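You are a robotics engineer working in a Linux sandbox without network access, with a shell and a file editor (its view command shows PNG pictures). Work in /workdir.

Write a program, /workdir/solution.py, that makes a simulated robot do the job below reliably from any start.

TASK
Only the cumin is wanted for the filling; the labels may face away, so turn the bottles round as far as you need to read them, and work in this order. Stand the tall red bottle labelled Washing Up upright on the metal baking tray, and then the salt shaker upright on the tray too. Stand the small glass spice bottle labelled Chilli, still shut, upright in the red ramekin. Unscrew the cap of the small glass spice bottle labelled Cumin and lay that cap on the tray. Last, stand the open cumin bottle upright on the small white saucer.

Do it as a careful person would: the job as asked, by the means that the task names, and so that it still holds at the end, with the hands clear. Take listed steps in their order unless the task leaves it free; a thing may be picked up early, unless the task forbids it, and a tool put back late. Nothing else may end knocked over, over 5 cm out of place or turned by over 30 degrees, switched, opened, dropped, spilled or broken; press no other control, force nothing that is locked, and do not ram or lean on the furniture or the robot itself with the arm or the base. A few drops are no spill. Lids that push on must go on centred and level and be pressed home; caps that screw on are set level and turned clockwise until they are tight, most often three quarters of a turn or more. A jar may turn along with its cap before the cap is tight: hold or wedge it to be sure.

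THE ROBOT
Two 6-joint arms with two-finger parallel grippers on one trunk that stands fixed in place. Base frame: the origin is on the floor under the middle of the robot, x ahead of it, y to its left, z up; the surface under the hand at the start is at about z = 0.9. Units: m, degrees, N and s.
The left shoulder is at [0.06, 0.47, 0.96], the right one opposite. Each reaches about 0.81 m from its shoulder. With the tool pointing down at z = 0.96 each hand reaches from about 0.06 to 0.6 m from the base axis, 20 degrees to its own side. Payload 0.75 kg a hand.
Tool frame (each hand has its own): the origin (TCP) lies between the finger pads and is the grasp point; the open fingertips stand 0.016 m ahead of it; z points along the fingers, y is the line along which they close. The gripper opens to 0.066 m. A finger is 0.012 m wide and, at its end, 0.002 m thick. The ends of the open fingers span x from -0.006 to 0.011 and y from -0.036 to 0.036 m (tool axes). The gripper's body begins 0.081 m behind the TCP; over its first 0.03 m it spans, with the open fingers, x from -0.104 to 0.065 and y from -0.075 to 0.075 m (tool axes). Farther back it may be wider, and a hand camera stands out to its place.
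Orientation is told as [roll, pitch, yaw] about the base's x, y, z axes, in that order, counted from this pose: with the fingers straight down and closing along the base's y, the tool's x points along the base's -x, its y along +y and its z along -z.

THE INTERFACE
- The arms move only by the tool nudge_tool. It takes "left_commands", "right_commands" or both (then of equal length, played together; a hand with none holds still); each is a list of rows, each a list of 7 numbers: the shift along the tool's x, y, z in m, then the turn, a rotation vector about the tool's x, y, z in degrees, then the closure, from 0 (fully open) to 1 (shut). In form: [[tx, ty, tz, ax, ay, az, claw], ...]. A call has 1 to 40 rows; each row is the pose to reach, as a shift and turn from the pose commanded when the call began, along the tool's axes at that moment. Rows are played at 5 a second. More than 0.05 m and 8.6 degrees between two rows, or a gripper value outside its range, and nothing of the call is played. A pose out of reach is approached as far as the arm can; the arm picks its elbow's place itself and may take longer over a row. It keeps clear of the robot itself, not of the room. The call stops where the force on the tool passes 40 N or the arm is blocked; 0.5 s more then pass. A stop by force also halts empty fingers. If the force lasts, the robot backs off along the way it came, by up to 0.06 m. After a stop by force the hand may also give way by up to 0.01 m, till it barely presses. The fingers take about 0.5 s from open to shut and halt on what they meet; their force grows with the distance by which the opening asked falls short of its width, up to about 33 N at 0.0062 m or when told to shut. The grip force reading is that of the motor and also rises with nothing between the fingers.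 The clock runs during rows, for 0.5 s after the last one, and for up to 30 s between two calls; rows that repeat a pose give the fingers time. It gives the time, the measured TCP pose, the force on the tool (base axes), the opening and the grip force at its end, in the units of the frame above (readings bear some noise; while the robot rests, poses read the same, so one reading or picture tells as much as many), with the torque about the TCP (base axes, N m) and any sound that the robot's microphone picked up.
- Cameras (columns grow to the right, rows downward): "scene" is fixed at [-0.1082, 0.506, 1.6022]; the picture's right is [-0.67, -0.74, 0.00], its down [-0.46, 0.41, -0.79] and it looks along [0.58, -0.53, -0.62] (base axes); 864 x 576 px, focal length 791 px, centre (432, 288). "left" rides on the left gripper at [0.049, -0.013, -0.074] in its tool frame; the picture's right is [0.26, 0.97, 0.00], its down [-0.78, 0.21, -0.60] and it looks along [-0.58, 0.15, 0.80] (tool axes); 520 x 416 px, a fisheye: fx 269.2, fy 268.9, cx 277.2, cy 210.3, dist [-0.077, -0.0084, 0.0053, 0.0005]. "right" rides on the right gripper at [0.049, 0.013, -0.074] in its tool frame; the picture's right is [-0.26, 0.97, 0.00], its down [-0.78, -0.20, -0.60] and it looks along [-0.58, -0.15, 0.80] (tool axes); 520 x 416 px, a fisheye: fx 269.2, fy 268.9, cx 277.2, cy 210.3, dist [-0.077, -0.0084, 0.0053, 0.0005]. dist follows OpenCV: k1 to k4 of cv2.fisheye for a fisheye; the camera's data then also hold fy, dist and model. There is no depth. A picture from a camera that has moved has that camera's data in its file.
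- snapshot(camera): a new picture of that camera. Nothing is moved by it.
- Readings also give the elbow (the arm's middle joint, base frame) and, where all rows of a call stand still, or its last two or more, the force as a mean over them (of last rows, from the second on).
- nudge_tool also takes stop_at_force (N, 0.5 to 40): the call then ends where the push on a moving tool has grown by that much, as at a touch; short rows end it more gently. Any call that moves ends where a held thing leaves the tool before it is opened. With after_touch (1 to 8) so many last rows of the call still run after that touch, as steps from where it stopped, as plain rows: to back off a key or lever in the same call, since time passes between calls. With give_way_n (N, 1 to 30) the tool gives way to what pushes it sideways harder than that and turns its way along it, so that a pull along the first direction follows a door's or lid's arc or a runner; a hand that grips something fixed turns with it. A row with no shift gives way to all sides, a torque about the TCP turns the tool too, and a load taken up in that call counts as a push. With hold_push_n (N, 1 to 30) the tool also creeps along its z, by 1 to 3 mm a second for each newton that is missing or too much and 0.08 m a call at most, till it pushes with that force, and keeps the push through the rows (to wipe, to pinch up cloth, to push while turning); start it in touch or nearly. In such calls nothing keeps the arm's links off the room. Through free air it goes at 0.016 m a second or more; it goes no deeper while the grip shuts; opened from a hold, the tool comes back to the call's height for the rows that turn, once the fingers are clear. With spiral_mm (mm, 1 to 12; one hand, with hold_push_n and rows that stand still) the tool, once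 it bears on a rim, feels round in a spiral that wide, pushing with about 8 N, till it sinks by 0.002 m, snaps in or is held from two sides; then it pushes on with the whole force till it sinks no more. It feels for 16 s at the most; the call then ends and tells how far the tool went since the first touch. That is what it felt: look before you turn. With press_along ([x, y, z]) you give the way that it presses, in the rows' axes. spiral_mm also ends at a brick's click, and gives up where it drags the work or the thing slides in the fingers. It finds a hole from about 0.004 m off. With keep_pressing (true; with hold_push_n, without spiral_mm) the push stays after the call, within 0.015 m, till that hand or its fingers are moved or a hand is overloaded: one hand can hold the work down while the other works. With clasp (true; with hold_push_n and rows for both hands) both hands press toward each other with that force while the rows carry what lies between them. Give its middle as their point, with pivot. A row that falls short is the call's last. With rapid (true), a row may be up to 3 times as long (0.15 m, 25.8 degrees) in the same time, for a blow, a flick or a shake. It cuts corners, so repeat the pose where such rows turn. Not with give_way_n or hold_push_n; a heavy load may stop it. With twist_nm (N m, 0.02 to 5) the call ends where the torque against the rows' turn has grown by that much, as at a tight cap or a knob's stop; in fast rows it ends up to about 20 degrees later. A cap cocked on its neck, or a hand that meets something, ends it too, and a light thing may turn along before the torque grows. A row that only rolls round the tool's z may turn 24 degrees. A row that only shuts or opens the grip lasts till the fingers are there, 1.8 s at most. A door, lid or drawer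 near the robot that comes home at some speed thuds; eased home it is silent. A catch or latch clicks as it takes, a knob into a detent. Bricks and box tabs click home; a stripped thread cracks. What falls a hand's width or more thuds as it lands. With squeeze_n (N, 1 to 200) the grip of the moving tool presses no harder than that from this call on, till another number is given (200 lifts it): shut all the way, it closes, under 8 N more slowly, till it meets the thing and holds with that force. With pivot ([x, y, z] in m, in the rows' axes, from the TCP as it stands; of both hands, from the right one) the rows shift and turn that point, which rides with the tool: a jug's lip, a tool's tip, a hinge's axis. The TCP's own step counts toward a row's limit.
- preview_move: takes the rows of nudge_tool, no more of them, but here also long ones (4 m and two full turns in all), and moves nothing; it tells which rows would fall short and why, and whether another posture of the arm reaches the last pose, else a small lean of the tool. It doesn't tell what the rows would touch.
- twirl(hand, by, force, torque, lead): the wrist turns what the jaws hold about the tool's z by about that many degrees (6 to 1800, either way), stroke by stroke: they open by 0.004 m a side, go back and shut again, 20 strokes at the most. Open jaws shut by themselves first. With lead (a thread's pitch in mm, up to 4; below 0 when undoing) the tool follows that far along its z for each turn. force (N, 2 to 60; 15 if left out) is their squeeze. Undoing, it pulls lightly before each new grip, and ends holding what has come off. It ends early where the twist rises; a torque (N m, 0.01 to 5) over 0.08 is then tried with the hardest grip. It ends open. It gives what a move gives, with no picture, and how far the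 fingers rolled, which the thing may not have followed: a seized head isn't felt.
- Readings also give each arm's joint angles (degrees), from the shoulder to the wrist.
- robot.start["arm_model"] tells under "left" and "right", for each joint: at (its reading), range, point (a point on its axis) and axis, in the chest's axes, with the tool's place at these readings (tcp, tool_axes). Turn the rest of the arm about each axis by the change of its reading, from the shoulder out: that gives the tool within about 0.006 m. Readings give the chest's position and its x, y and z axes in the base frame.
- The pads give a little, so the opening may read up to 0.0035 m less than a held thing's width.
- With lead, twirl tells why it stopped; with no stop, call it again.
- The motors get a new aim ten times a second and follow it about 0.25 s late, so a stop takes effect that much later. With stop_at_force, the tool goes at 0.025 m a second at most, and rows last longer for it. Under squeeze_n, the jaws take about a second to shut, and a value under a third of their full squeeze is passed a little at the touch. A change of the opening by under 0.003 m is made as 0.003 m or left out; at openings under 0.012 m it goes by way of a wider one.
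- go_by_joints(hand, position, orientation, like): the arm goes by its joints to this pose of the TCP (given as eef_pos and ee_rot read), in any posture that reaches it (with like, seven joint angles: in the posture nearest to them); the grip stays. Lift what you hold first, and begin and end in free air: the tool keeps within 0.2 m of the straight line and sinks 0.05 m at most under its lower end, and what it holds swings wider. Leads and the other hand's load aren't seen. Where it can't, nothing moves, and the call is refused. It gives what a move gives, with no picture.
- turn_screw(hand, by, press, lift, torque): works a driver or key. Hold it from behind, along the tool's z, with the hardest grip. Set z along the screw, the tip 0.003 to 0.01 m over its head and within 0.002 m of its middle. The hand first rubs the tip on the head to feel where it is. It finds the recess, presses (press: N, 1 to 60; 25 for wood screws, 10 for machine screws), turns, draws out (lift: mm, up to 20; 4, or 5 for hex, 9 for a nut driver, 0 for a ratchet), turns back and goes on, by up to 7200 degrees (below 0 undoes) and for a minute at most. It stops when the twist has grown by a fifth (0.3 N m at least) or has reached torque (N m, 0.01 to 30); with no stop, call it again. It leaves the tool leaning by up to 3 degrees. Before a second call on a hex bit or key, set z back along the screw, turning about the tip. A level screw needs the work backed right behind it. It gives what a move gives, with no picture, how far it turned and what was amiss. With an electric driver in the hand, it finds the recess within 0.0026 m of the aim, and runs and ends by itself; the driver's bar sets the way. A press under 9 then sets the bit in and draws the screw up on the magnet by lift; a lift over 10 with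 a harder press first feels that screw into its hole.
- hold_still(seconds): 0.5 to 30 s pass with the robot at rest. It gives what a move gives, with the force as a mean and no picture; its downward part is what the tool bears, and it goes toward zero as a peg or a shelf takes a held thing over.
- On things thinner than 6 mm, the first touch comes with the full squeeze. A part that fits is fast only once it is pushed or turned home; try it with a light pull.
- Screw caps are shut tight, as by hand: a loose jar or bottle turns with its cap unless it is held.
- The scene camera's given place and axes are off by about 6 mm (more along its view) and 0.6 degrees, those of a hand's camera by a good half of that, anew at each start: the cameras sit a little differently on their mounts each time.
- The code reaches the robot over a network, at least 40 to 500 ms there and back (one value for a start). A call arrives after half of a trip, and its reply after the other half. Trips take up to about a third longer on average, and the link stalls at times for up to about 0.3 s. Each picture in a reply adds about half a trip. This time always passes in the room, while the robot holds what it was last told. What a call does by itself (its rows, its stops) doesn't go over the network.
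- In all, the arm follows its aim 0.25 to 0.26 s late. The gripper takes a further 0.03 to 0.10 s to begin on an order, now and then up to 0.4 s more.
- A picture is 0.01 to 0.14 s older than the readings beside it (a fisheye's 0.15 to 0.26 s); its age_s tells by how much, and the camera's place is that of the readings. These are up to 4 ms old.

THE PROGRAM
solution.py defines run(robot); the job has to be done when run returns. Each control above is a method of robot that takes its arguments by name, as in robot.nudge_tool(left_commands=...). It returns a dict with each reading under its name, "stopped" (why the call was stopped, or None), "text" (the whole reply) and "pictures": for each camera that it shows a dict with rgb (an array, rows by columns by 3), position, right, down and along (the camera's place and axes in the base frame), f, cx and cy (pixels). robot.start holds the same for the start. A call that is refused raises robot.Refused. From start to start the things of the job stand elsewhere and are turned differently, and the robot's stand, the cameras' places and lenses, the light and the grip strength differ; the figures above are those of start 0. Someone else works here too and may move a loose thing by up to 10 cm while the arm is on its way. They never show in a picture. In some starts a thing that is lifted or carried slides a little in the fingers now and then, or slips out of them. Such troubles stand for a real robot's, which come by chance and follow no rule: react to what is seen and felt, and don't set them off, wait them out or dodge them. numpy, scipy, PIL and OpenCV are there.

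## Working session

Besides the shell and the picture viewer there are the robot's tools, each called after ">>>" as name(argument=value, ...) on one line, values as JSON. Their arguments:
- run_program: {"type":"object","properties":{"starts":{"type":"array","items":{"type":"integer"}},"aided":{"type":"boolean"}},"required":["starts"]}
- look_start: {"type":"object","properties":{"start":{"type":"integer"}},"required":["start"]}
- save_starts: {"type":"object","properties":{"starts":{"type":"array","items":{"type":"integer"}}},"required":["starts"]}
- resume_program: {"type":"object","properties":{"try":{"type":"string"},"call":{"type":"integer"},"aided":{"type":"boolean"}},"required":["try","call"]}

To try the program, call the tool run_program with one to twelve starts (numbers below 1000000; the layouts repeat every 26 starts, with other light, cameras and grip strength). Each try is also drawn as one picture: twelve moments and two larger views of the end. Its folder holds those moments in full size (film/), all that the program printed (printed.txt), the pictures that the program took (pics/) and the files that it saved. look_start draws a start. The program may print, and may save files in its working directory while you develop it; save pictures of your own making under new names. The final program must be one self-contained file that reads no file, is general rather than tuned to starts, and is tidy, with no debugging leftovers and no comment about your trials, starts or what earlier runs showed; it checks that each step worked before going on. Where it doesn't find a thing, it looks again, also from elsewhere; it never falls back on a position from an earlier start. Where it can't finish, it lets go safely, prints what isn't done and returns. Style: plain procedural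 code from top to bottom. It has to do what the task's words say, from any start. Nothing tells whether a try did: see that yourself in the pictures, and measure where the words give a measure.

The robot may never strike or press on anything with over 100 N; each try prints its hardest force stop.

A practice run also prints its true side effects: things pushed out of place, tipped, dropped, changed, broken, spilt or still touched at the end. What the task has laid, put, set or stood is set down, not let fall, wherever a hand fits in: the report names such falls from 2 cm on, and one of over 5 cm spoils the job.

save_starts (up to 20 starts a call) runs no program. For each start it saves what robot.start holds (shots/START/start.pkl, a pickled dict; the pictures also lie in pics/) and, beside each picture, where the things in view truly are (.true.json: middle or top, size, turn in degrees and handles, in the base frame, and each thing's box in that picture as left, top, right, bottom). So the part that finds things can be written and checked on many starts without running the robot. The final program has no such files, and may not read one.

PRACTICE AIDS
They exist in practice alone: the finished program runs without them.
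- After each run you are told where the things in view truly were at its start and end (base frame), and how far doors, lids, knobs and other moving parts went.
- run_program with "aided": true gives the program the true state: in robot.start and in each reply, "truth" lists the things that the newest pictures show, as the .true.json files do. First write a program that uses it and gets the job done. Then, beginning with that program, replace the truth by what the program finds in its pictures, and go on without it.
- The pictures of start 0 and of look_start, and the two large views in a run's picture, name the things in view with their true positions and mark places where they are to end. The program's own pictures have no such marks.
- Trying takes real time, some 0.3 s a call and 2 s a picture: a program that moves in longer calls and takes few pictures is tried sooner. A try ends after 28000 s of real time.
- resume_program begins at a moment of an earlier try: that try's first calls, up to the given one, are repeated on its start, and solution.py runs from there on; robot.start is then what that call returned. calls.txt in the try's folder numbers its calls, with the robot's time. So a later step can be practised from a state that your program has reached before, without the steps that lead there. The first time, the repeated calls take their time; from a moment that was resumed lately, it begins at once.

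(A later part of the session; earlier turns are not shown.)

```bash
cd /workdir && cat src/b_world.py
```

```text
# ---------------------------------------------------------------- the things and what is known of them

def rings(*profile):
    """Point cloud of level rings, each given as (height, radius) or (height, half length, half width)."""
    a = np.linspace(0, 2 * np.pi, 40, endpoint=False)
    return np.concatenate([np.c_[ring[1] * np.cos(a), ring[-1] * np.sin(a), np.full(40, ring[0])] for ring in profile])


def rounded_sheet(half_x, half_y, corner, *heights):
    a = (np.arange(40) + 0.5) * np.pi / 20
    x = np.sign(np.cos(a)) * (half_x - corner) + corner * np.cos(a)
    y = np.sign(np.sin(a)) * (half_y - corner) + corner * np.sin(a)
    return np.concatenate([np.c_[x, y, np.full(40, z)] for z in heights])


JAR = rings((0, 0.0215), (0.103, 0.0215))
TRAY = rounded_sheet(0.135, 0.195, 0.025, 0.015, 0.0175)
SAUCER = rings((0.018, 0.0742), (0.0195, 0.0742))
CAP = rings((0, 0.019), (0.018, 0.019))
CUMIN = rings((0.004, 0.021), (0.07, 0.02))
SHAKER = rings((0, 0.0195), (0.077, 0.016), (0.087, 0.008))
# parts:  convex pieces that stand out in one colour, with the heights between which their outline shows
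# served: the parts to go by instead while the thing stands on something bright
# body:   all of the thing;  solid: (radius, height) of cylinders that hold it;  rivals: things of a like colour
# 'cumin' is the shut bottle; once it is opened, 'cap' and 'jar' take its place.
KINDS = dict(
    cumin=dict(parts=[('yellow', CAP + [0, 0, 0.085], 0, 1)], body=JAR, solid=[(0.022, 0.104)], rivals=[]),
    cap=dict(parts=[('yellow', CAP, -1, 1)], body=CAP, solid=[(0.02, 0.019)], rivals=[]),
    jar=dict(parts=[('lit', CUMIN, 0, 0.05), ('warm', CUMIN, 0.055, 1)],
             served=[('cream', CUMIN, 0, 0.05), ('warm', CUMIN, 0.055, 1)],
             body=rings((0, 0.0215), (0.1, 0.0215)), solid=[(0.022, 0.101)], rivals=['cap', 'chilli']),
    saucer=dict(parts=[('white', SAUCER, 0, 1)], body=SAUCER, solid=[(0.075, 0.02)], rivals=[], floor=0.007),
    bottle=dict(parts=[('red', rings((0.1, 0.041, 0.026), (0.125, 0.0385, 0.025), (0.145, 0.032, 0.021),
                                     (0.185, 0.012, 0.011)), 0.102, 0.183),
                       ('pale', rings((0.1926, 0.015), (0.207, 0.015)), 0, 0.193)],
                body=rings((0, 0.04, 0.026), (0.13, 0.04, 0.026), (0.225, 0.011)),
                solid=[(0.042, 0.15), (0.03, 0.175), (0.018, 0.226)], rivals=[], yaws=np.arange(0, 180, 30) * DEG),
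    ramekin=dict(parts=[('red', rings((0.002, 0.0425), (0.04, 0.043)), 0, 0.034), ('white', rings((0.045, 0.043)), 0, 1)],
                 body=rings((0, 0.043), (0.046, 0.045)), solid=[(0.045, 0.046)], rivals=['bottle', 'chilli'], floor=0.008),
    chilli=dict(parts=[('red', rings((0.055, 0.0185), (0.102, 0.019), (0.103, 0.018)), 0.057, 1)],
                body=JAR, solid=[(0.022, 0.104)], rivals=['bottle', 'ramekin']),
    tray=dict(parts=[('white', TRAY, 0, 1)], body=TRAY, solid=[], rivals=['bottle', 'chilli', 'cumin', 'salt', 'ramekin'],
              yaws=np.arange(-32, 33, 4) * DEG, floor=0.004),
    salt=dict(parts=[('white', rings((0.0036, 0.0175), (0.06, 0.0145)), 0, 0.058),
                     ('white', rings((0.077, 0.0156), (0.0865, 0.009)), 0, 1)],
              served=[('dim', SHAKER, 0.002, 1)], body=rings((0, 0.021), (0.088, 0.017)), solid=[(0.021, 0.089)],
              rivals=['bottle', 'chilli', 'cumin', 'jar', 'saucer', 'ramekin']),
)
MASSES = dict(bottle=0.7, cap=0.0)
SUPPORTS = ('tray', 'saucer', 'ramekin')
WORK_AREA = np.array([[0.25, -0.33], [0.86, 0.56]])

# One Kalman filter holds, for each arm, the errors of its joints (6), of its base's place (3) and tilt (2) and of
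# its camera's place (3) and turn (3), and for each thing its x, y and yaw.
ARM_SLOTS = {hand: np.arange(17) + 17 * i for i, hand in enumerate(HANDS)}
THING_SLOTS = {name: np.arange(3) + 34 + 3 * i for i, name in enumerate(KINDS)}
ARM_SPREAD = np.r_[np.array([1.2, 0.6, 0.6, 3, 1.5, 3.5]) * DEG, [0.005] * 3, [0.3 * DEG] * 2, [0.005] * 3, [0.4 * DEG] * 3]
ARM_DRIFT = np.r_[np.array([0.05, 0.08, 0.08, 0.15, 0.15, 0.1]) * DEG, [0.0004] * 3, np.zeros(8)]

belief, things, arms, now = {}, {}, {}, {}


def read_joints(hand):
    return np.array(now[hand + '_joint angles'])[[0, 1, 3, 4, 5, 6]] * DEG * MIRROR[hand]


def read_pose(hand):
    R = Rot.from_euler('xyz', now[hand + '_ee_rot'], degrees=True).as_matrix() @ DOWNWARD
    return np.array(now[hand + '_eef_pos']), R


def begin(start):
    now.update(start)
    belief['x'] = np.zeros(34 + 3 * len(KINDS))
    belief['P'] = np.diag(np.r_[ARM_SPREAD, ARM_SPREAD, np.ones(3 * len(KINDS))] ** 2)
    for name in KINDS:
        things[name] = dict(exists=name not in ('cap', 'jar'), known=False, floor=TOP, seen_from=[])
    for hand in HANDS:
        p, R = read_pose(hand)
        picture = start['pictures'][hand]
        axes = Rot.from_matrix(np.c_[picture['right'], picture['down'], picture['along']]).as_matrix()
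        arms[hand] = dict(mount=(R.T @ (picture['position'] - p), R.T @ axes), gain=np.ones(3),
                          looked=read_joints(hand), aim=(p, R), order=read_joints(hand), play=np.zeros(6),
                          bias=np.zeros(6), claw=0.0, in_step=False, holds=None)


def other(hand):
    return HANDS[1 - HANDS.index(hand)]


def true_pose(hand, q, x=None):
    error = (belief['x'] if x is None else x)[ARM_SLOTS[hand]]
    p, R = chain(hand, q + error[:6])[:2]
    tilt = rx(error[9]) @ ry(error[10])
    return SHOULDER[hand] + error[6:9] + tilt @ (p - SHOULDER[hand]), tilt @ R


def camera_mount(hand, x):
    p, R = arms[hand]['mount']
    error = x[ARM_SLOTS[hand]]
    return p + error[11:14], R @ turn_by(error[14:])


def camera_pose(hand, q, x):
    p, R = true_pose(hand, q, x)
    offset, axes = camera_mount(hand, x)
    return p + R @ offset, R @ axes


def pose_of(name):
    return belief['x'][THING_SLOTS[name]]


def foot_of(name):
    return np.r_[pose_of(name)[:2], things[name]['floor']]


def placed(name, cloud, pose):
    return cloud @ rz(pose[2]).T + [pose[0], pose[1], things[name]['floor']]


def inside(support, xy):
    """How far a place lies inside the rim of the tray, the ramekin or the saucer."""
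    pose = pose_of(support)
    offset = (xy - pose[:2]) @ rz(pose[2])[:2, :2]
    if support == 'tray':
        return ([0.135, 0.195] - abs(offset)).min(-1)
    return KINDS[support]['solid'][0][0] - np.linalg.norm(offset, axis=-1)


def floor_at(xy):
    return TOP + max(KINDS[name]['floor'] * (things[name]['known'] and inside(name, xy) > 0.01) for name in SUPPORTS)


def is_held(name):
    return any(arm['holds'] and arm['holds']['name'] == name for arm in arms.values())


def on_counter():
    return [name for name in KINDS if things[name]['known'] and not is_held(name)]


def is_sure(name):
    """Whether a thing was seen in its place from two sides."""
    eyes = np.reshape(things[name]['seen_from'], (-1, 3))
    return len(eyes) > 1 and np.ptp(eyes, axis=0).max() > 0.06


def assume(name, pose, spread):
    """Forget where a thing was and take it to be about at this pose."""
    slots = THING_SLOTS[name]
    belief['x'][slots] = pose
    belief['P'][slots, :] = belief['P'][:, slots] = 0
    belief['P'][slots, slots] = [spread**2, spread**2, 0.3]
    things[name].update(exists=True, known=True, seen_from=[], floor=TOP if name in SUPPORTS else floor_at(pose[:2]))


def filtered(misfit, slots, noise):
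    """The belief after a measurement that says misfit(x) = 0, and how surprising that is."""
    prior, P = belief['x'], belief['P']
    x = prior.copy()
    for _ in range(3):
        r = misfit(x)
        J = np.zeros((len(r), len(x)))
        for k in slots:
            J[:, k] = (misfit(x + 1e-5 * (np.arange(len(x)) == k)) - r) / 1e-5
        weight = np.linalg.inv(J @ P @ J.T + noise)
        pull = J.T @ weight @ (J @ (x - prior) - r)
        x = prior + P @ pull
    P_new = P - P @ J.T @ weight @ J @ P
    return dict(x=x, P=(P_new + P_new.T) / 2), pull @ P @ pull


def prism(corners, inner, outer):
    """Points on the edges and sides of a piece of the gripper: a polygon in x, z that spans y from inner to outer."""
    corners = np.c_[corners, np.broadcast_to(inner, len(corners)), np.broadcast_to(outer, len(corners))]
    rim = np.concatenate([np.linspace(a, b, int(np.linalg.norm(b - a) / 0.014) + 1, endpoint=False)
                          for a, b in zip(corners, np.roll(corners, -1, 0))])
    return np.array([[x, y, z] for x, z, a, b in rim for y in np.linspace(a, b, int((b - a) / 0.02) + 2)])


def on_finger(points, width, side):
    return (points + [0, width / 2, 0]) * [1, side, 1]


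FINGER = prism([(-0.003, 0.016), (0.01, 0.016), (0.018, -0.032), (0.028, -0.055), (0.018, -0.08), (-0.025, -0.08),
                (-0.031, -0.055)], [0, 0, 0.005, 0.006, 0.006, 0.006, 0.006], [0.003, 0.003, 0.023, 0.03, 0.03, 0.03, 0.03])
GRIPPER = np.concatenate([
    on_finger(FINGER, 0.066, 1), on_finger(FINGER, 0.066, -1),
    prism([(0.02, -0.08), (0.02, -0.103), (-0.026, -0.103), (-0.026, -0.08)], -0.077, 0.077),
    prism([(0.044, -0.087), (0.057, -0.078), (0.066, -0.09), (0.053, -0.1)], -0.024, 0.024),
    prism([(-0.06, -0.118), (-0.104, -0.097), (-0.114, -0.119), (-0.073, -0.139)], -0.021, 0.021),
    prism([(0.02, -0.11), (0.03, -0.23), (-0.037, -0.23), (-0.035, -0.11)], -0.03, 0.03)])
FOREARM = rings(*[(z, 0.04) for z in np.linspace(0, FORE, 13)])[::4]


def arm_cloud(hand, q):
    """Points all over the gripper and the forearm."""
    p, R = true_pose(hand, q)
    _, _, places, axes = chain(hand, q)
    return np.r_[p + GRIPPER @ R.T, places[2] + FOREARM @ np.array([np.cross(axes[2], axes[3]), axes[2], axes[3]])]
```

```bash
cd /workdir && cat src/c_see.py
```

```text
# ---------------------------------------------------------------- seeing

# Tool axes; y counts outward from half the opening.
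FINGER_BLADE = np.array([[0.01, 0, 0.016], [-0.003, 0, 0.016], [0.01, 0.003, 0.016], [0.018, 0.023, -0.032],
                         [0.018, 0.005, -0.032], [-0.028, 0.006, -0.052], [-0.028, 0.028, -0.052]])
FINGER_ROOT = np.array([[x, y, z] for x, z in ((0.018, -0.032), (0.028, -0.048), (0.026, -0.06), (-0.03, -0.06))
                        for y in (0.005, 0.03)])
FINGER_EDGES = np.array([[[0.0085, 0.0028, 0.013], [0.017, 0.0219, -0.03]],
                         [[-0.0221, 0.0056, -0.04], [-0.0031, 0.0005, 0.013]],
                         [[0.001, 0.0001, 0.016], [0.008, 0.0001, 0.016]]])
COLOUR_LEVELS = dict(red=(20, 55), pale=(-55, -20), yellow=(40, 80), white=(45, 85), warm=(30, 80),
                     cream=(5, 35), lit=(60, 120), dim=(25, 55))


def unit(v):
    return v / (np.linalg.norm(v, axis=-1, keepdims=True) + 1e-12)


def pixels(lens, camera, points):
    X = (points - camera[0]) @ camera[1]
    r = np.hypot(X[..., 0], X[..., 1]) + 1e-9
    a = np.minimum(np.arctan2(r, X[..., 2]), 1.45)
    k, s = lens['dist'], a * a
    scale = a * (1 + s * (k[0] + s * (k[1] + s * (k[2] + s * k[3])))) / r
    return np.stack([lens['cx'] + lens['f'] * X[..., 0] * scale, lens['cy'] + lens['fy'] * X[..., 1] * scale], -1)


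def sample(image, uv):
    uv = uv.astype(np.float32)
    return cv2.remap(image, uv[..., 0], uv[..., 1], cv2.INTER_LINEAR, borderValue=np.nan)


def outline(cloud, eye, count):
    """Evenly spaced points on the silhouette of a convex cloud, and the outward direction at each."""
    rays = unit(cloud - eye)
    along = unit(rays.mean(0))
    across = unit(np.cross(along, [0.3, 0.5, 0.1]))
    flat = rays @ np.c_[across, np.cross(along, across)] / np.maximum(rays @ along, 1e-3)[:, None]
    loop = cv2.convexHull(flat.astype(np.float32), returnPoints=False)[:, 0]
    length = np.cumsum(np.linalg.norm(rays[loop] - rays[np.roll(loop, 1)], axis=1))
    at = (np.arange(count) + np.array([[0.5], [0.3], [0.7]])) * length[-1] / count
    points, before, after = np.stack([np.interp(at, length, c, period=length[-1]) for c in cloud[loop].T], -1)
    return points, unit(np.cross(after - before, points - eye))


def covered(view, camera, cloud, margin=2):
    """The pixels that a convex cloud covers."""
    mask = np.zeros(view['rgb'].shape[:2], np.uint8)
    corners = np.int32(np.round(pixels(view['lens'], camera, outline(cloud, camera[0], 80)[0])))
    cv2.fillPoly(mask, [corners], 1)
    cv2.polylines(mask, [corners], True, 1, 2 * margin)
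    return mask > 0


def take_view(robot, hand):
    now.update(robot.hold_still(seconds=0.5))
    picture = robot.snapshot(camera=hand)['pictures'][hand]
    rgb = cv2.GaussianBlur(np.float32(picture['rgb'] * arms[hand]['gain']), (0, 0), 0.7)
    red, green, blue = cv2.split(rgb)
    smooth = np.float32(cv2.medianBlur(np.uint8(np.minimum(green, 255)), 7))
    around = cv2.morphologyEx(smooth, cv2.MORPH_CLOSE, cv2.getStructuringElement(cv2.MORPH_ELLIPSE, (29, 29)))
    view = dict(hand=hand, q=read_joints(hand), lens=picture, rgb=rgb, width=now[hand + '_width'],
                red=red - green - np.maximum(green - blue, 0),
                yellow=np.minimum(red, green) - blue - np.maximum(red - green - 25, 0),
                white=2 * rgb.min(2) - rgb.max(2),
                warm=np.minimum(750 * np.minimum(red - blue, 2.5 * (green - blue)) / (red + 40), 150),
                lit=2 * red - blue, dim=np.minimum(500 * (around - smooth) / (around + 10), 150))
    view.update(pale=-view['red'], cream=view['warm'])
    rows, columns = np.indices(red.shape)
    view['blind'] = np.hypot(columns - picture['cx'], rows - picture['cy']) > 266
    for side in (-1, 1):
        for piece in (FINGER_BLADE, FINGER_ROOT):
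            view['blind'] |= covered(view, camera_mount(hand, belief['x']), on_finger(piece, view['width'], side))
    return view


def edges_near(image, uv, normals, reach, least):
    """Along each normal, the place within reach where the image falls most steeply, and whether it does."""
    steps = np.arange(-reach - 2, reach + 2.01, 0.5)
    values = sample(image, uv[:, None] + normals[:, None] * steps[:, None])
    fall = np.nan_to_num(values[:, :-6] - values[:, 6:], nan=-1e3)
    steps = steps[3:-3]
    k = 1 + np.argmax((fall * np.exp(-0.5 * (steps / (reach + 1)) ** 2))[:, 1:-1], 1)
    a, b, c = (fall[np.arange(len(k)), k + i] for i in (-1, 0, 1))
    offset = steps[k] + 0.5 * np.clip(0.5 * (a - c) / np.minimum(a - 2 * b + c, -1e-6), -1, 1)
    return uv + normals * offset[:, None], (b > least) & (b >= np.maximum(a, c)) & (np.minimum(a, c) > 0)


def calibrate_camera(robot, hand):
    """With the bare wall behind the fingers: find the camera's colour cast and its place on the gripper."""
    view = take_view(robot, hand)
    wall = np.median(view['rgb'][40:130, 180:400].reshape(-1, 3), 0)
    arms[hand]['gain'] = arms[hand]['gain'] * 190 / wall
    dark = cv2.GaussianBlur(-np.clip(view['rgb'][..., 0] / wall[0], 0.35, 0.7), (0, 0), 0.7)
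    line = np.concatenate([np.linspace(a, b, count) for (a, b), count in zip(FINGER_EDGES, (14, 14, 4))])
    ahead = line + 0.01 * np.repeat(FINGER_EDGES[:, 1] - FINGER_EDGES[:, 0], (14, 14, 4), 0)
    points, ahead = (np.concatenate([on_finger(p, view['width'], s) for s in (-1, 1)]) for p in (line, ahead))
    sides, after = np.repeat([[-1], [1]], len(line), 0), belief
    for reach in (40, 25, 12, 5, 3):
        uv, onward = (pixels(view['lens'], camera_mount(hand, after['x']), p) for p in (points, ahead))
        normals = unit(onward - uv)[:, ::-1] * [1, -1] * sides
        found, ok = edges_near(dark, uv, normals, reach, 0.06)

        def misfit(x):
            return ((pixels(view['lens'], camera_mount(hand, x), points) - found) * normals).sum(1)[ok]

        after = filtered(misfit, ARM_SLOTS[hand][11:], np.diag(1.5 + misfit(after['x']) ** 2 / 4))[0]
    if (abs(misfit(after['x'])) < 1.5).sum() < 0.6 * len(points):
        return False
    belief.update(after)
    return True


def part_outlines(name, pose, eye, count):
    kind = KINDS[name]
    for colour, cloud, low, high in kind['served' if 'served' in kind and floor_at(pose[:2]) > TOP else 'parts']:
        points, outward = outline(placed(name, cloud, pose), eye, 2 * count if name == 'tray' else count)
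        shows = abs(points[:, 2] - things[name]['floor'] - (low + high) / 2) < (high - low) / 2
        if shows.any():
            yield colour, points[shows], outward[shows]


def contrast(name, view, camera, shades, pose, shifts):
    """How well the thing's outlines show if it stands at the pose plus each shift, and how much of them is in view."""
    steps = [np.full((len(shifts), 1), np.nan)]
    for colour, points, outward in part_outlines(name, pose, camera[0], 24):
        outward *= np.maximum(0.003, 0.011 * np.linalg.norm(points - camera[0], axis=1))[:, None]
        inner, outer = (sample(shades[colour], pixels(view['lens'], camera, points + s * outward + shifts[:, None]))
                        for s in (-1, 1))
        steps.append(inner - outer)
    steps = np.concatenate(steps, 1)
    visible = np.isfinite(steps).mean(1)
    return np.nansum(steps, 1) / steps.shape[1] / np.maximum(visible, 0.6), visible


def best_pose(name, view, camera, shades, centres, half):
    side = np.linspace(-half, half, 7 if name == 'tray' else 13)
    shifts = np.array([[x, y, 0] for x in side for y in side])
    best = (-2, 0, None)
    for pose in centres:
        score, visible = contrast(name, view, camera, shades, pose, shifts)
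        for support in SUPPORTS:
            if 'served' in KINDS[name] and things[support]['known']:
                score[inside(support, pose[:2] + shifts[:, :2]) * np.sign(inside(support, pose[:2]) - 0.01) < 0.012] = -1
        k = score.argmax()
        if score[k] > best[0]:
            best = (score[k], visible[k], pose + shifts[k])
    return best


def traced(name, view, camera, images, pose, count):
    """Edge pixels of a thing seen near a pose: its own points, where they show, and the outline's normals there."""
    fit, stiffness = np.zeros(4), np.array([2e4, 2e4, 2e4, 20 if 'yaws' in KINDS[name] else 1e9])
    foot = np.array([pose[0], pose[1], things[name]['floor']])
    per_mm = 0.27 / np.linalg.norm(placed(name, KINDS[name]['parts'][0][1], pose).mean(0) - camera[0])
    for reach in np.array([7, 5, 3, 2]) * max(1, per_mm / 1.7):
        edges, axes = [np.zeros((0, 7))], rz(pose[2] + fit[3])
        for colour, points, outward in part_outlines(name, pose + [0, 0, fit[3]], camera[0] - fit[:3], count):
            uv = pixels(view['lens'], camera, points + fit[:3])
            normals = unit(pixels(view['lens'], camera, points + fit[:3] + 1e-3 * outward) - uv)
            found, ok = edges_near(images[colour], uv, normals, reach, 18)
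            edges.append(np.c_[(points - foot) @ axes, found, normals][ok])
        own, found, normals = np.split(np.concatenate(edges), [3, 5], 1)
        for _ in range(3):
            r, *moved = (((pixels(view['lens'], camera, own @ rz(pose[2] + f[3]).T + foot + f[:3]) - found) * normals).sum(1)
                         for f in fit + 1e-4 * np.eye(5, 4, -1))
            J = (np.array(moved) - r).T / 1e-4
            weighted = J.T / (1 + (3 * r / reach) ** 2)
            fit -= np.linalg.solve(weighted @ J + np.diag(stiffness), weighted @ r + stiffness * fit)
    ok = abs(r) < 1.5 + 0.6 * per_mm
    return own[ok], found[ok], normals[ok]


def mask_of(name, view):
    camera = camera_pose(view['hand'], view['q'], belief['x'])
    return covered(view, camera, placed(name, KINDS[name]['body'], pose_of(name)))


def measured(name, view, camera, images, pose, visible):
    """The misfit and noise that the edges of a thing near a pose give, or None if too few of them show."""
    own, found, normals = traced(name, view, camera, images, pose, int(44 / max(visible, 0.35)))
    if len(own) < 14:
        return None
    per_mm = 0.27 / np.linalg.norm(placed(name, own, pose).mean(0) - camera[0])
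    noise = (0.6 + 0.05 * per_mm**2) * np.eye(len(own)) + (0.15 + 0.1 * per_mm**2) * (normals @ normals.T + 2)

    def misfit(x):
        points = placed(name, own, x[THING_SLOTS[name]])
        return ((pixels(view['lens'], camera_pose(view['hand'], view['q'], x), points) - found) * normals).sum(1)

    return misfit, np.r_[ARM_SLOTS[view['hand']], THING_SLOTS[name][:3 if 'yaws' in KINDS[name] else 2]], noise


def least_score(name, pose):
    """The grey shaker on the grey tray has to match better than other things to be believed."""
    return 0.75 if name == 'salt' and floor_at(pose[:2]) > TOP else 0.55


def locate(name, view, search):
    """Look for one thing in a picture, first where it was and then everywhere, and take it into the belief.

    True if it is seen, False if it is missing, None if its place does not show.
    """
    thing, kind = things[name], KINDS[name]
    camera = camera_pose(view['hand'], view['q'], belief['x'])
    blind = view['blind'].copy()
    for rival, mask in view['masks'].items():
        nearer = thing['known'] and KINDS[rival]['body'][:, 2].max() > 0.05 and (
            np.linalg.norm((foot_of(rival) - camera[0])[:2]) < np.linalg.norm((foot_of(name) - camera[0])[:2]))
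        if rival != name and (nearer or rival in kind['rivals']):
            blind |= mask
    images = {part[0]: np.where(blind, np.float32('nan'), view[part[0]]) for part in kind['parts'] + kind.get('served', [])}
    shades = {c: np.clip((images[c] - COLOUR_LEVELS[c][0]) / float(np.ptp(COLOUR_LEVELS[c])), 0, 1) for c in images}
    if thing['known']:
        score, visible, pose = best_pose(name, view, camera, shades, [pose_of(name)], 0.012)
        DBG(name, view, score, visible, score, pose)
        least = max(0.35, least_score(name, pose) * min(1, visible / 0.85))
        measurement = score > least and measured(name, view, camera, images, pose, visible)
        if measurement:
            after, surprise = filtered(*measurement)
            DBG2(name, view, surprise, len(measurement[2]))
            if surprise > 25 and score > 0.7 and visible > 0.7:
                belief['P'][THING_SLOTS[name], THING_SLOTS[name]] += [0.006**2, 0.006**2, 0.01]
                after, surprise = filtered(*measurement)
                DBG2(name, view, surprise, len(measurement[2]))
            if surprise < 25:
                belief.update(after)
                return True
        if contrast(name, view, camera, shades, pose_of(name), np.zeros((1, 3)))[1][0] < 0.45:
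            return None
    if not search:
        return False
    inset = np.array([0.15, 0.2]) if name == 'tray' else np.zeros(2)
    xs, ys = (np.arange(a + 0.025, b, 0.05) for a, b in zip(WORK_AREA[0] + inset, WORK_AREA[1] - inset / 2))
    centres = [np.array([x, y, yaw]) for x in xs for y in ys for yaw in kind.get('yaws', [0])]
    score, visible, pose = best_pose(name, view, camera, shades, centres, 0.024)
    DBG5(name, score, visible, pose)
    least = max(least_score(name, pose), 0.8 if thing['seen_from'] else 0.62)
    measurement = score > least and visible > 0.6 and measured(name, view, camera, images, pose, visible)
    if measurement:
        assume(name, pose, 0.1)
        belief.update(filtered(*measurement)[0])
    return bool(measurement)


def hidden_by_arms(view):
    """The pixels that the other arm and whatever the hands hold cover."""
    camera = camera_pose(view['hand'], view['q'], belief['x'])
    mask = np.zeros(view['blind'].shape, np.uint8)
    points = arm_cloud(other(view['hand']), read_joints(other(view['hand'])))
    for (u, v), distance in zip(pixels(view['lens'], camera, points), np.linalg.norm(points - camera[0], axis=1)):
        cv2.circle(mask, (int(u), int(v)), int(4 / distance), 1, -1)
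    for hand in HANDS:
        if arms[hand]['holds']:
            p, R = true_pose(hand, read_joints(hand))
            mask |= covered(view, camera, p + arms[hand]['holds']['body'] @ R.T, 5)
    return mask > 0


def look(robot, hand, search=()):
    """Take a picture and tell what locate() makes of each thing; those in search are also sought elsewhere."""
    view = take_view(robot, hand)
    view['blind'] |= hidden_by_arms(view)
    slots = ARM_SLOTS[hand]
    belief['P'][slots, slots] += ARM_DRIFT**2 * min(1, 0.1 + np.linalg.norm(view['q'] - arms[hand]['looked']) / 0.5)
    arms[hand]['looked'] = view['q']
    view['masks'] = {name: mask_of(name, view) for name in on_counter()}
    seen = {}
    for name, thing in things.items():
        seen[name] = locate(name, view, name in search) if thing['exists'] and not is_held(name) else None
        if seen[name]:
            thing['seen_from'].append(camera_pose(hand, view['q'], belief['x'])[0])
            view['masks'][name] = mask_of(name, view)
    DBG3(view, [name for name in seen if seen[name]])
    return seen


def held_face(robot, hand):
    """The near side of the held thing from its top down, a pixel to the millimetre, as the hand's camera sees it."""
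    view = take_view(robot, hand)
    DBG3(view, None)
    return np.nan_to_num(sample(view['rgb'], pixels(view['lens'], camera_mount(hand, belief['x']), arms[hand]['holds']['face'])))


def slide_of(robot, hand):
    """How far the held thing has slid down in the fingers since it was gripped."""
    held = arms[hand]['holds']
    if held['name'] == 'cap':
        return 0
    match = cv2.matchTemplate(held_face(robot, hand), held['picture'][:-45], cv2.TM_CCOEFF_NORMED)
    DBG4('slide', match.argmax(), round(float(match.max()), 2), round(float(match[0, 0]), 2), now[hand + '_width'])
    return match.argmax() / 1000
```

```bash
cd /workdir && ls; ls -d tries/* | tail -30; d=$(ls -d tries/014*905751* 2>/dev/null); echo $d; ls $d; cat $d/log.txt | cut -c1-260 | sed -n '60,175p'
```

```text
__pycache__
build.sh
dev
mkres.py
pics
runs
shots
solution.py
src
src_v1
src_v2
start0
tmp

__pycache__
build.sh
dev
mkres.py
pics
runs
shots
solution.py
src
src_v1
src_v2
start0
tmpls: cannot access 'tries/*': No such file or directory
cat: /log.txt: No such file or directory
```

```bash
cd /workdir && ls runs | tail -15; d=runs/014_start905751; ls $d; cat $d/log.txt | cut -c1-240 | sed -E 's/ s0\([0-9.]*\)//g; s/ S[345]//g' | grep -v '  down' | sed -n '1,200p'
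```

```text
013_start146
013_start148
013_start154
014_start195501
014_start269858
014_start422759
014_start426969
014_start437848
014_start52019
014_start613509
014_start636099
014_start796011
014_start801857
014_start905751
014_start90950
calls.txt
film
film.png
log.txt
pics
printed.txt
rec.pkl
solution.py
11 travel right [0.45, -0.25, 1.34, 5.0, 0.0, 0.0] 0.293
17 travel right [0.3, -0.22, 1.24, 70.0, 0.0, 0.0] 0.297
22 travel left [0.45, 0.45, 1.34, 5.0, 0.0, 0.0] 0.287
28 travel left [0.33, 0.26, 1.27, 68.0, 0.0, 0.0] 0.294
34 look#0 l cum G0.98/1.0(0.39,0.11) | sau G0.99/0.6(0.45,-0.13) | bot G0.77/0.9(0.38,0.31) | ram G0.85/1.0(0.59,-0.09) | chi G0.89/0.6(0.49,0.04) X | tra G0.97/0.9(0.70,0.19) | sal G0.83/1.0(0.43,0.19)
38 look#1 r sau 0.16/1.0 G0.98/1.0(0.49,-0.11) | ram 0.19/1.0 G0.99/1.0(0.62,-0.04) | chi G0.95/0.9(0.51,0.06) | tra 0.29/0.7 G0.78/0.8(0.69,0.24) X
38 travel left [0.3, 0.39, 1.28, 72.0, 0.0, 0.0] 0.111
44 look#2 l cum 1.00/1.0 s6 | sau 0.92/1.0 s1 | bot 0.83/1.0 s3 | ram 0.18/0.1 X | chi 0.64/0.5 s4 | tra 1.00/0.7 s1 | sal 0.94/1.0 s0
44 travel left [0.27, 0.14, 1.24, 68.0, 0.0, 0.0] 0.081
50 look#3 l cum 1.00/1.0 s4 | sau 1.00/1.0 s1 | bot 0.48/0.4 s3 | ram 0.76/0.8 s1 | chi 0.92/0.6 s1 | tra 0.99/0.8 s2 | sal 0.95/1.0 s0
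50 travel left [0.33, 0.26, 1.27, 68.0, 0.0, 0.0] 0.086
54 travel right [0.29, -0.06, 1.2, 64.0, 0.0, 0.0] 0.175
58 look#4 r cum 1.00/1.0 s0 | sau 1.00/1.0 s0 | bot 0.80/0.6 s0 | ram 1.00/1.0 s0 | chi 0.96/0.8 s0 | tra 0.77/0.8 s4 | sal 1.00/0.7 s1
58 travel right [0.3, -0.22, 1.24, 70.0, 0.0, 0.0] 0.173
62 SURVEY 5 missing []
62 PLAN bottle tray 1.09 left [0.378, 0.324, 1.1, 20.0, 0.0, 0.0]
62 travel left [0.346, 0.338, 1.172, 50.0, 0.0, 0.0] 0.02
67 look#5 l cum 0.99/1.0 s8 | sau 0.97/0.9 s0 | bot 0.84/1.0 s5 | ram 0.64/0.4 s0 | chi 0.18/0.2 X | tra 0.95/0.8 s1 | sal 0.96/1.0 s1
67 travel left [0.379, 0.324, 1.172, 20.0, 0.0, 0.0] 0.01
71 settled left 0 [1. 1. 0.]
76 settled left 1 [-0.1 -1.1 -0. ]
80 closed left bottle 0.0252 33.2
81 face#6 l 
84 lifted 0.0252
85 face#7 l 
85 slide 0 1.0 1.0 0.0252
85 way [[0.38, 0.325, 1.134, 19.866, -0.072, -0.127], [0.38, 0.325, 1.134, 19.866, -0.072, -0.127], [0.541, 0.295, 1.152, 19.933, -0.036, -0.063], [0.703, 0.265, 1.152, 20.0, 0.0, 0.0]]
94 settled left 1 [0.7 0.8 0.7]
94 carried 0.0252
95 look#8 l 
97 look#9 r sau 1.00/1.0 s0 | ram 1.00/1.0 s0 | chi 0.94/0.9 s0 | tra 0.88/0.6 s1
98 face#10 l 
98 slide 0 0.98 0.98 0.0252
117 travel left [0.33, 0.26, 1.27, 68.0, 0.0, 0.0] 0.024
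123 look#11 l cum 1.00/1.0 s1 | sau 0.93/0.6 s0 | bot 0.00/0.2 X | ram 0.97/0.7 s0 | chi 0.91/0.6 s2 | tra 0.97/0.9 s0 | sal 0.85/1.0 s0
124 look#12 r sau 1.00/1.0 s0 | bot 0.90/1.0 s0 | ram 1.00/1.0 s0 | chi 0.97/0.9 s0 | tra 0.87/0.7 s0
124 travel left [0.3, 0.39, 1.28, 72.0, 0.0, 0.0] 0.23
129 look#13 l cum 1.00/1.0 s1 | sau 0.99/1.0 s1 | bot 0.90/1.0 s2 | chi 0.36/0.2 X | tra 0.99/0.6 s0 | sal 0.94/1.0 s0
129 travel left [0.33, 0.26, 1.27, 68.0, 0.0, 0.0] 0.23
133 SURVEY 3 missing []
133 PLAN salt tray 0.16 left [0.434, 0.208, 0.955, 45.0, 0.0, 0.0]
133 travel left [0.405, 0.227, 1.022, 50.0, 0.0, 0.0] 0.013
138 look#14 l cum 0.67/0.4 s5 | sau 0.22/0.4 X | bot 0.00/0.4 X | ram 0.35/0.3 s2 | chi 0.44/0.4 s8 | tra 0.60/0.7 s4 | sal 0.80/1.0 s3
138 travel left [0.435, 0.207, 1.022, 45.0, 0.0, 0.0] 0.003
141 settled left 0 [0.3 1.  0.4]
145 settled left 0 [0.1 0.5 0.5]
149 closed left salt 0.0337 33.8
150 face#15 l 
153 lifted 0.0337
155 face#16 l 
155 slide 0 0.89 0.89 0.0337
155 way [[0.434, 0.207, 0.988, 45.003, -0.282, -0.232], [0.434, 0.207, 0.988, 45.003, -0.282, -0.232], [0.528, 0.176, 0.993, 45.002, -0.141, -0.116], [0.623, 0.145, 1.006, 45.0, 0.0, 0.0]]
160 settled left 0 [-1.4 -0.8 -0.3]
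160 carried 0.0337
161 look#17 l bot 0.07/0.2 X | ram 0.44/1.0 X | tra 0.25/0.2 X
162 look#18 r sau 1.00/1.0 s0 | bot 0.42/0.2 s0 | ram 1.00/1.0 s0 | chi 0.97/0.7 s0 | tra 0.91/0.6 s0
164 face#19 l 
164 slide 0 0.9 0.9 0.0337
183 travel left [0.33, 0.26, 1.27, 68.0, 0.0, 0.0] 0.007
190 look#20 l cum 1.00/1.0 s2 | sau 1.00/0.6 s0 | bot 0.00/0.2 X | ram 0.96/0.7 s0 | chi 0.86/0.6 s1 | tra 0.95/0.8 s1 | sal 0.97/0.9 s2
191 look#21 r sau 1.00/1.0 s0 | bot 0.91/1.0 s0 | ram 1.00/1.0 s0 | chi 0.96/0.9 s0 | tra 0.88/0.6 s0 | sal 0.24/0.3 X
191 travel left [0.3, 0.39, 1.28, 72.0, 0.0, 0.0] 0.231
196 look#22 l cum 1.00/1.0 s3 | sau 0.98/1.0 s0 | bot 0.90/1.0 s1 | chi 0.35/0.2 X | tra 0.99/0.6 s0 | sal 0.20/0.2 X
196 travel left [0.27, 0.14, 1.24, 68.0, 0.0, 0.0] 0.202
202 look#23 l cum 1.00/1.0 s5 | sau 1.00/1.0 s0 | bot 0.93/1.0 s2 | ram 0.78/0.8 s0 | chi 0.94/0.6 s1 | tra 1.00/0.6 s0 | sal 1.00/0.9 s1
202 travel left [0.33, 0.26, 1.27, 68.0, 0.0, 0.0] 0.208
205 SURVEY 4 missing []
205 PLAN chilli ramekin 1.17 right [0.525, 0.052, 0.971, 30.0, 0.0, 0.0]
205 travel right [0.501, 0.026, 1.035, 50.0, 0.0, 0.0] 0.012
211 look#24 r cum 0.97/0.6 s1 | sau 0.20/0.1 X | bot 0.93/1.0 s3 | ram 0.88/1.0 s3 | chi 0.87/0.8 s1 | tra 0.63/0.4 s7 | sal 0.15/0.2 X
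211 travel right [0.524, 0.053, 1.035, 30.0, 0.0, 0.0] 0.0
217 settled right 1 [-0.7  0.3  2.3]
220 settled right 0 [-0.6 -0.4  0.6]
223 closed right chilli 0.0411 32.5
224 face#25 r 
228 lifted 0.0411
229 face#26 r 
229 slide 0 0.98 0.98 0.0411
229 way [[0.525, 0.051, 1.001, 30.101, -0.169, -0.156], [0.525, 0.051, 1.005, 30.101, -0.169, -0.156], [0.58, -0.0, 1.048, 30.05, -0.085, -0.078], [0.634, -0.052, 1.048, 30.0, 0.0, 0.0]]
234 settled right 0 [-0.7  1.6 -2.4]
234 carried 0.0411
235 look#27 r bot 0.57/0.3 s1 | ram 0.24/0.2 X | tra 0.25/0.3 X | sal 0.16/0.7 X
236 look#28 l cum 1.00/1.0 s1 | sau 0.92/0.6 s0 | bot 0.00/0.2 X | ram 0.95/0.8 s0 | tra 0.97/0.8 s0 | sal 0.97/0.9 s1
238 face#29 r 
238 slide 0 0.97 0.97 0.0411
262 travel right [0.3, -0.22, 1.24, 70.0, 0.0, 0.0] 0.009
268 look#30 l cum 1.00/1.0 s0 | sau 0.93/0.6 s0 | bot 0.00/0.2 X | ram 0.89/0.6 s0 | chi 0.28/0.8 G0.33/0.9(0.77,-0.27) X | tra 0.98/0.8 s0 | sal 0.97/0.9 s2
270 look#31 r sau 1.00/1.0 s0 | bot 0.96/1.0 s0 | ram 0.95/0.6 s0 | chi 1.00/0.7 s0 | tra 0.86/0.6 s0 | sal 0.25/0.6 G0.52/0.6(0.49,-0.06) X
270 travel left [0.3, 0.39, 1.28, 72.0, 0.0, 0.0] 0.231
275 look#32 l cum 1.00/1.0 s2 | sau 0.98/1.0 s0 | bot 0.90/1.0 s0 | tra 0.99/0.6 s0 | sal 0.16/0.1 X
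275 travel left [0.27, 0.14, 1.24, 68.0, 0.0, 0.0] 0.202
280 look#33 l cum 1.00/1.0 s2 | sau 1.00/1.0 s0 | bot 0.93/1.0 s1 | ram 0.66/0.5 s0 | chi 0.33/0.8 G0.65/0.9(0.85,-0.16) X | tra 1.00/0.6 s0 | sal 0.99/0.9 s1
280 travel left [0.33, 0.26, 1.27, 68.0, 0.0, 0.0] 0.208
284 travel right [0.29, -0.06, 1.2, 64.0, 0.0, 0.0] 0.175
289 look#34 r cum 1.00/1.0 s1 | sau 1.00/1.0 s0 | bot 0.90/1.0 s0 | ram 0.90/0.6 s0 | chi 1.00/0.7 s1 | tra 0.84/0.7 s1 | sal 0.17/0.6 G0.52/0.6(0.75,-0.04) X
289 travel right [0.3, -0.22, 1.24, 70.0, 0.0, 0.0] 0.176
293 SURVEY 5 missing []
293 travel right [0.382, 0.085, 1.066, 50.0, 0.0, 0.0] 0.035
299 look#35 r cum 1.00/1.0 s0 | bot 0.98/0.7 s1 | ram 0.43/0.4 s1 | chi 0.80/0.6 s1 | tra 0.83/0.7 s1 | sal 0.43/0.6 X
299 travel right [0.4, 0.115, 1.066, 11.0, 0.0, 0.0] 0.028
303 settled right 0 [-1.5  0.9 -1. ]
307 settled right 0 [-1.5  0.2 -0.3]
310 closed right cumin 0.0396 32.3
310 holding 0.0396
310 travel left [0.331, 0.187, 1.093, 90.0, 0.0, 73.888] 0.065
320 look#36 l cum 0.61/0.4 s3 | ram 0.80/0.6 s7 | chi 0.18/0.5 X | tra 0.41/0.2 s3 | sal 0.37/0.3 s0
325 settled left 1 [ 0.2 -0.4 -0.3]
334 settled left 1 [1.  1.5 0.9]
354 settled left 1 [-0.6 -1.3  1.8]
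385 settled left 7 [-1.5 -0.9  2. ]
392 CUT left stopped in row 15 (left hand): the held thing left the tool; the commanded pose is now the measured one []
400 travel left [0.33, 0.26, 1.27, 68.0, 0.0, 0.0] 0.074
414 travel right [0.3, -0.22, 1.24, 70.0, 0.0, 0.0] 0.046
420 look#37 l cum 0.98/1.0 s43 s5 | sau 0.93/0.6 s2 | bot 0.00/0.2 X | ram 0.88/0.6 s0 | chi 0.27/0.8 G0.33/0.9(0.77,-0.27) X | tra 0.99/0.8 s0 | sal 0.98/0.9 s1
422 look#38 r sau 1.00/1.0 s0 | bot 0.97/1.0 s1 | ram 0.90/0.6 s0 | chi 1.00/0.7 s0 | tra 0.81/0.6 s0 | sal 0.29/0.6 G0.50/0.5(0.49,-0.06) X
422 travel left [0.3, 0.39, 1.28, 72.0, 0.0, 0.0] 0.232
427 look#39 l cum 1.00/1.0 s0 | sau 1.00/0.9 s0 | bot 0.90/1.0 s1 | tra 0.99/0.6 s1 | sal 0.21/0.3 X
427 travel left [0.33, 0.26, 1.27, 68.0, 0.0, 0.0] 0.23
430 SURVEY 3 missing []
430 travel right [0.375, 0.076, 1.066, 50.0, 0.0, 0.0] 0.035
436 look#40 r cum 1.00/1.0 s1 | bot 0.94/0.6 s2 | ram 0.47/0.3 s2 | chi 0.80/0.6 s2 | tra 0.83/0.8 s2 | sal 0.36/0.7 X
436 travel right [0.392, 0.107, 1.066, 11.0, 0.0, 0.0] 0.032
442 settled right 1 [ 0.2 -0.2  2. ]
448 settled right 1 [ 0.9 -0.5 -0.2]
452 closed right cumin 0.0392 32.3
452 holding 0.0392
452 travel left [0.324, 0.181, 1.093, 90.0, 0.0, 72.365] 0.065
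462 look#41 l cum 0.51/0.4 s1 | sau 0.02/0.1 X | ram 0.84/0.6 s2 | chi 0.04/0.4 X | tra 0.36/0.2 s2 | sal 0.26/0.2 X
467 settled left 1 [ 0.6  0.5 -0.1]
487 settled left 7 [0.1 0.7 2.4]
492 CUT left stopped in row 7 (left hand): the held thing left the tool; the commanded pose is now the measured one []
513 CUT left stopped in row 12 (left hand): the arm was blocked (hand on the other arm); the commanded pose is now the measured one []
513 travel left [0.33, 0.26, 1.27, 68.0, 0.0, 0.0] 0.004
515 CUT left stopped in row 5 (left hand): the force on the tool passed its limit at 40 N (the readings are from after the stop) (hand on the other arm); the commanded pose is now the measured one []
521 CUT right stopped in row 6 (right hand): the force on the tool passed its limit at 40 N (the readings are from after the stop) (hand on the other arm); the commanded pose is now the measured one []
524 CUT right None ['right hand out of reach, approached as far as the arm can: row 13 (row 13: the arm would meet the other arm; short by 0.003 m and 0.0 degrees)']
525 CUT right None ['right hand out of reach, approached as far as the arm can: row 1 (row 1: the arm would meet the other arm; short by 0.021 m and 2.0 degrees)']
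525 travel right [0.3, -0.22, 1.24, 70.0, 0.0, 0.0] -0.032
526 CUT right None ['right hand out of reach, approached as far as the arm can: row 1 (row 1: the arm would meet the other arm; short by 0.024 m and 0.0 degrees)']
526 travel left [0.33, 0.26, 1.27, 68.0, 0.0, 0.0] 0.004
528 CUT left stopped in row 6 (left hand): the arm was blocked (hand on the other arm); the commanded pose is now the measured one []
530 look#42 l cum 0.83/0.7 s130 G0.76/0.6(0.38,0.10) | sau 0.40/0.2 s0 | ram 0.84/0.6 s0 | chi 0.06/0.1 X | tra 0.31/0.2 X | sal 0.00/0.1 X
530 travel left [0.33, 0.26, 1.27, 68.0, 0.0, 0.0] 0.003
532 CUT left stopped in row 6 (left hand): the force on the tool passed its limit at 40 N (the readings are from after the stop) (hand on the other arm); the commanded pose is now the measured one []
532 travel right [0.3, -0.22, 1.24, 70.0, 0.0, 0.0] -0.016
534 look#43 r cum 0.56/0.5 s10 | bot 0.88/1.0 s5 | tra 0.17/0.3 X | sal 0.10/0.6 G0.42/0.7(0.67,0.33) X
534 travel right [0.3, -0.22, 1.24, 70.0, 0.0, 0.0] -0.017
535 travel left [0.3, 0.39, 1.28, 72.0, 0.0, 0.0] 0.004
537 CUT left stopped in row 5 (left hand): the force on the tool passed its limit at 40 N (the readings are from after the stop) (hand on the other arm); the commanded pose is now the measured one []
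538 look#44 l cum 0.59/0.4 s0 | sau 0.53/0.3 s1 | ram 0.77/0.6 s1 | chi 0.02/0.1 X | tra 0.30/0.2 X
538 travel right [0.3, -0.22, 1.24, 70.0, 0.0, 0.0] -0.017
540 CUT right stopped in row 5 (right hand): the force on the tool passed its limit at 40 N (the readings are from after the stop) (hand on the other arm); the commanded pose is now the measured one []
541 travel left [0.27, 0.14, 1.24, 68.0, 0.0, 0.0] 0.004
547 look#45 l cum 0.58/0.4 s8 | bot 0.93/1.0 s2 | ram 0.42/0.4 s1 | chi 0.21/0.7 X | tra 0.98/0.6 s1 | sal 0.97/0.9 s1
547 travel left [0.33, 0.26, 1.27, 68.0, 0.0, 0.0] 0.209
552 travel right [0.29, -0.06, 1.2, 64.0, 0.0, 0.0] 0.031
557 look#46 r cum 1.00/1.0 s0 | sau 1.00/1.0 s5 | bot 0.91/1.0 s1 | ram 0.91/0.6 s0 | chi 1.00/0.7 s0 | tra 0.84/0.6 s1 | sal 0.19/0.5 G0.51/0.5(0.75,-0.04) X
557 travel right [0.3, -0.22, 1.24, 70.0, 0.0, 0.0] 0.173
561 SURVEY 5 missing []
561 travel right [0.364, 0.07, 1.066, 50.0, 0.0, 0.0] 0.035
567 look#47 r cum 1.00/1.0 s0 | sau 0.20/0.1 X | bot 0.94/0.7 s1 | ram 0.51/0.4 s2 | chi 0.78/0.8 s1 | tra 0.81/0.7 s3 | sal 0.43/0.6 X
567 travel right [0.381, 0.101, 1.066, 11.0, 0.0, 0.0] 0.027
573 settled right 1 [-1.3  0.5  2.6]
579 settled right 1 [-0.3 -0.5 -1.8]
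582 closed right cumin 0.0396 32.3
582 holding 0.0396
582 travel left [0.316, 0.176, 1.093, 90.0, 0.0, 70.419] 0.065
592 look#48 l cum 0.61/0.5 s0 | sau 0.27/0.2 X | ram 0.84/0.6 s4 | chi 0.03/0.1 X | tra 0.31/0.2 X | sal 0.11/0.1 X
597 settled left 1 [-0.9 -1.2  0.6]
604 settled left 0 [ 0.1  0.7 -0.3]
624 settled left 1 [-0.3 -0.2  2. ]
647 settled left 3 [-0.4 -0.   0.6]
658 pull 2 8.3 0.0363 0.0381
662 face#49 l 
667 way [[0.43, 0.189, 1.034, 90.314, 0.0, 0.112], [0.43, 0.189, 0.955, 90.314, 0.0, 0.112], [0.526, 0.269, 0.957, 80.157, 10.0, 0.056], [0.622, 0.35, 0.972, 70.0, 20.0, 0.0]]
674 settled left 0 [ 0.7 -1.   1.1]
674 carried 0.0363
675 look#50 l tra 0.47/0.3 s59 X
695 travel left [0.33, 0.26, 1.27, 68.0, 0.0, 0.0] 0.008
707 travel right [0.3, -0.22, 1.24, 70.0, 0.0, 0.0] 0.038
714 look#51 l cap 0.99/1.0 s0 | jar 0.95/1.0 s1 | sau 0.94/0.6 s0 | bot 0.00/0.2 X | ram 0.95/0.6 s0 | chi 0.27/0.8 G0.33/0.9(0.78,-0.27) X | tra 0.99/0.8 s1 | sal 0.98/0.9 s1
715 look#52 r cap 0.99/1.0 s0 | jar 0.55/0.3 s1 | sau 1.00/1.0 s1 | bot 0.91/1.0 s0 | ram 0.87/0.6 s0 | chi 1.00/0.7 s1 | tra 0.86/0.6 s0 | sal 0.32/0.6 G0.50/0.6(0.49,-0.06) X
715 SURVEY 2 missing []
715 PLAN jar saucer 0.0 right [0.38, 0.099, 0.962, 30.0, 0.0, 0.0]
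715 travel right [0.363, 0.068, 1.032, 50.0, 0.0, 0.0] 0.012
722 look#53 r cap 0.76/1.0 s2 | jar 0.88/1.0 s6 | sau 0.27/0.2 X | bot 0.94/0.8 s0 | ram 0.46/0.4 s3 | chi 0.77/0.9 s5 | tra 0.74/0.7 s2 | sal 0.17/0.1 X
722 travel right [0.38, 0.099, 1.032, 30.0, 0.0, 0.0] 0.006
728 settled right 0 [-0.3 -0.2 -0.4]
731 settled right 0 [ 0.   0.2 -1. ]
735 closed right jar 0.0407 32.7
736 face#54 r 
739 lifted 0.0407
740 face#55 r 
740 slide 0 0.99 0.99 0.0407
740 way [[0.38, 0.099, 0.994, 30.385, 0.265, -0.02], [0.38, 0.099, 0.996, 30.385, 0.265, -0.02], [0.433, -0.005, 1.008, 30.193, 0.133, -0.01], [0.487, -0.108, 1.016, 30.0, 0.0, 0.0]]
746 settled right 0 [-1.   1.3 -2.1]
```

```bash
cd /workdir && d=runs/014_start905751; awk 'NR>=1' $d/calls.txt | cut -c1-260 | awk '{print}' | grep -n "" | sed -n '1,3p'; grep -nE "^ *[0-9]+" $d/calls.txt | wc -l; python - <<'E'
import re
for l in open('/workdir/runs/014_start905751/calls.txt'):
    m=re.findall(r'[\d.]+',l)
    try:
        t=float(m[1])
    except: continue
    if 318<t<400 or 460<t<515: print(l.rstrip()[:220])
E
ls $d/film
```

```text
1:1 4.2 s nudge_tool
2:2 5.1 s go_by_joints
3:3 9.8 s nudge_tool
350
154 318.9 s nudge_tool
155 320.1 s hold_still
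156 320.2 s snapshot
157 323.3 s nudge_tool
158 325.1 s nudge_tool
159 328.4 s nudge_tool
160 332.3 s nudge_tool
161 334.1 s nudge_tool
162 337.0 s nudge_tool
163 342.7 s nudge_tool
164 346.6 s nudge_tool
165 351.6 s nudge_tool
166 353.5 s nudge_tool
167 356.6 s nudge_tool
168 362.2 s nudge_tool
169 366.8 s nudge_tool
170 372.0 s nudge_tool
171 373.9 s nudge_tool
172 375.8 s nudge_tool
173 377.6 s nudge_tool
174 379.5 s nudge_tool
175 381.4 s nudge_tool
176 383.2 s nudge_tool
177 385.1 s nudge_tool
178 388.3 s nudge_tool
179 392.2 s nudge_tool
180 395.1 s nudge_tool
204 460.3 s nudge_tool
205 461.5 s hold_still
206 461.7 s snapshot
207 464.7 s nudge_tool
208 466.6 s nudge_tool
209 469.9 s nudge_tool
210 473.6 s nudge_tool
211 475.4 s nudge_tool
212 477.3 s nudge_tool
213 479.1 s nudge_tool
214 481.0 s nudge_tool
215 482.9 s nudge_tool
216 484.7 s nudge_tool
217 486.6 s nudge_tool
218 489.9 s nudge_tool
219 492.4 s nudge_tool
220 510.2 s nudge_tool
221 513.3 s nudge_tool
222 514.9 s nudge_tool
00_0s.png
01_38s.png
02_62s.png
03_105s.png
04_137s.png
05_195s.png
06_241s.png
07_337s.png
08_422s.png
09_597s.png
10_703s.png
11_806s.png
```

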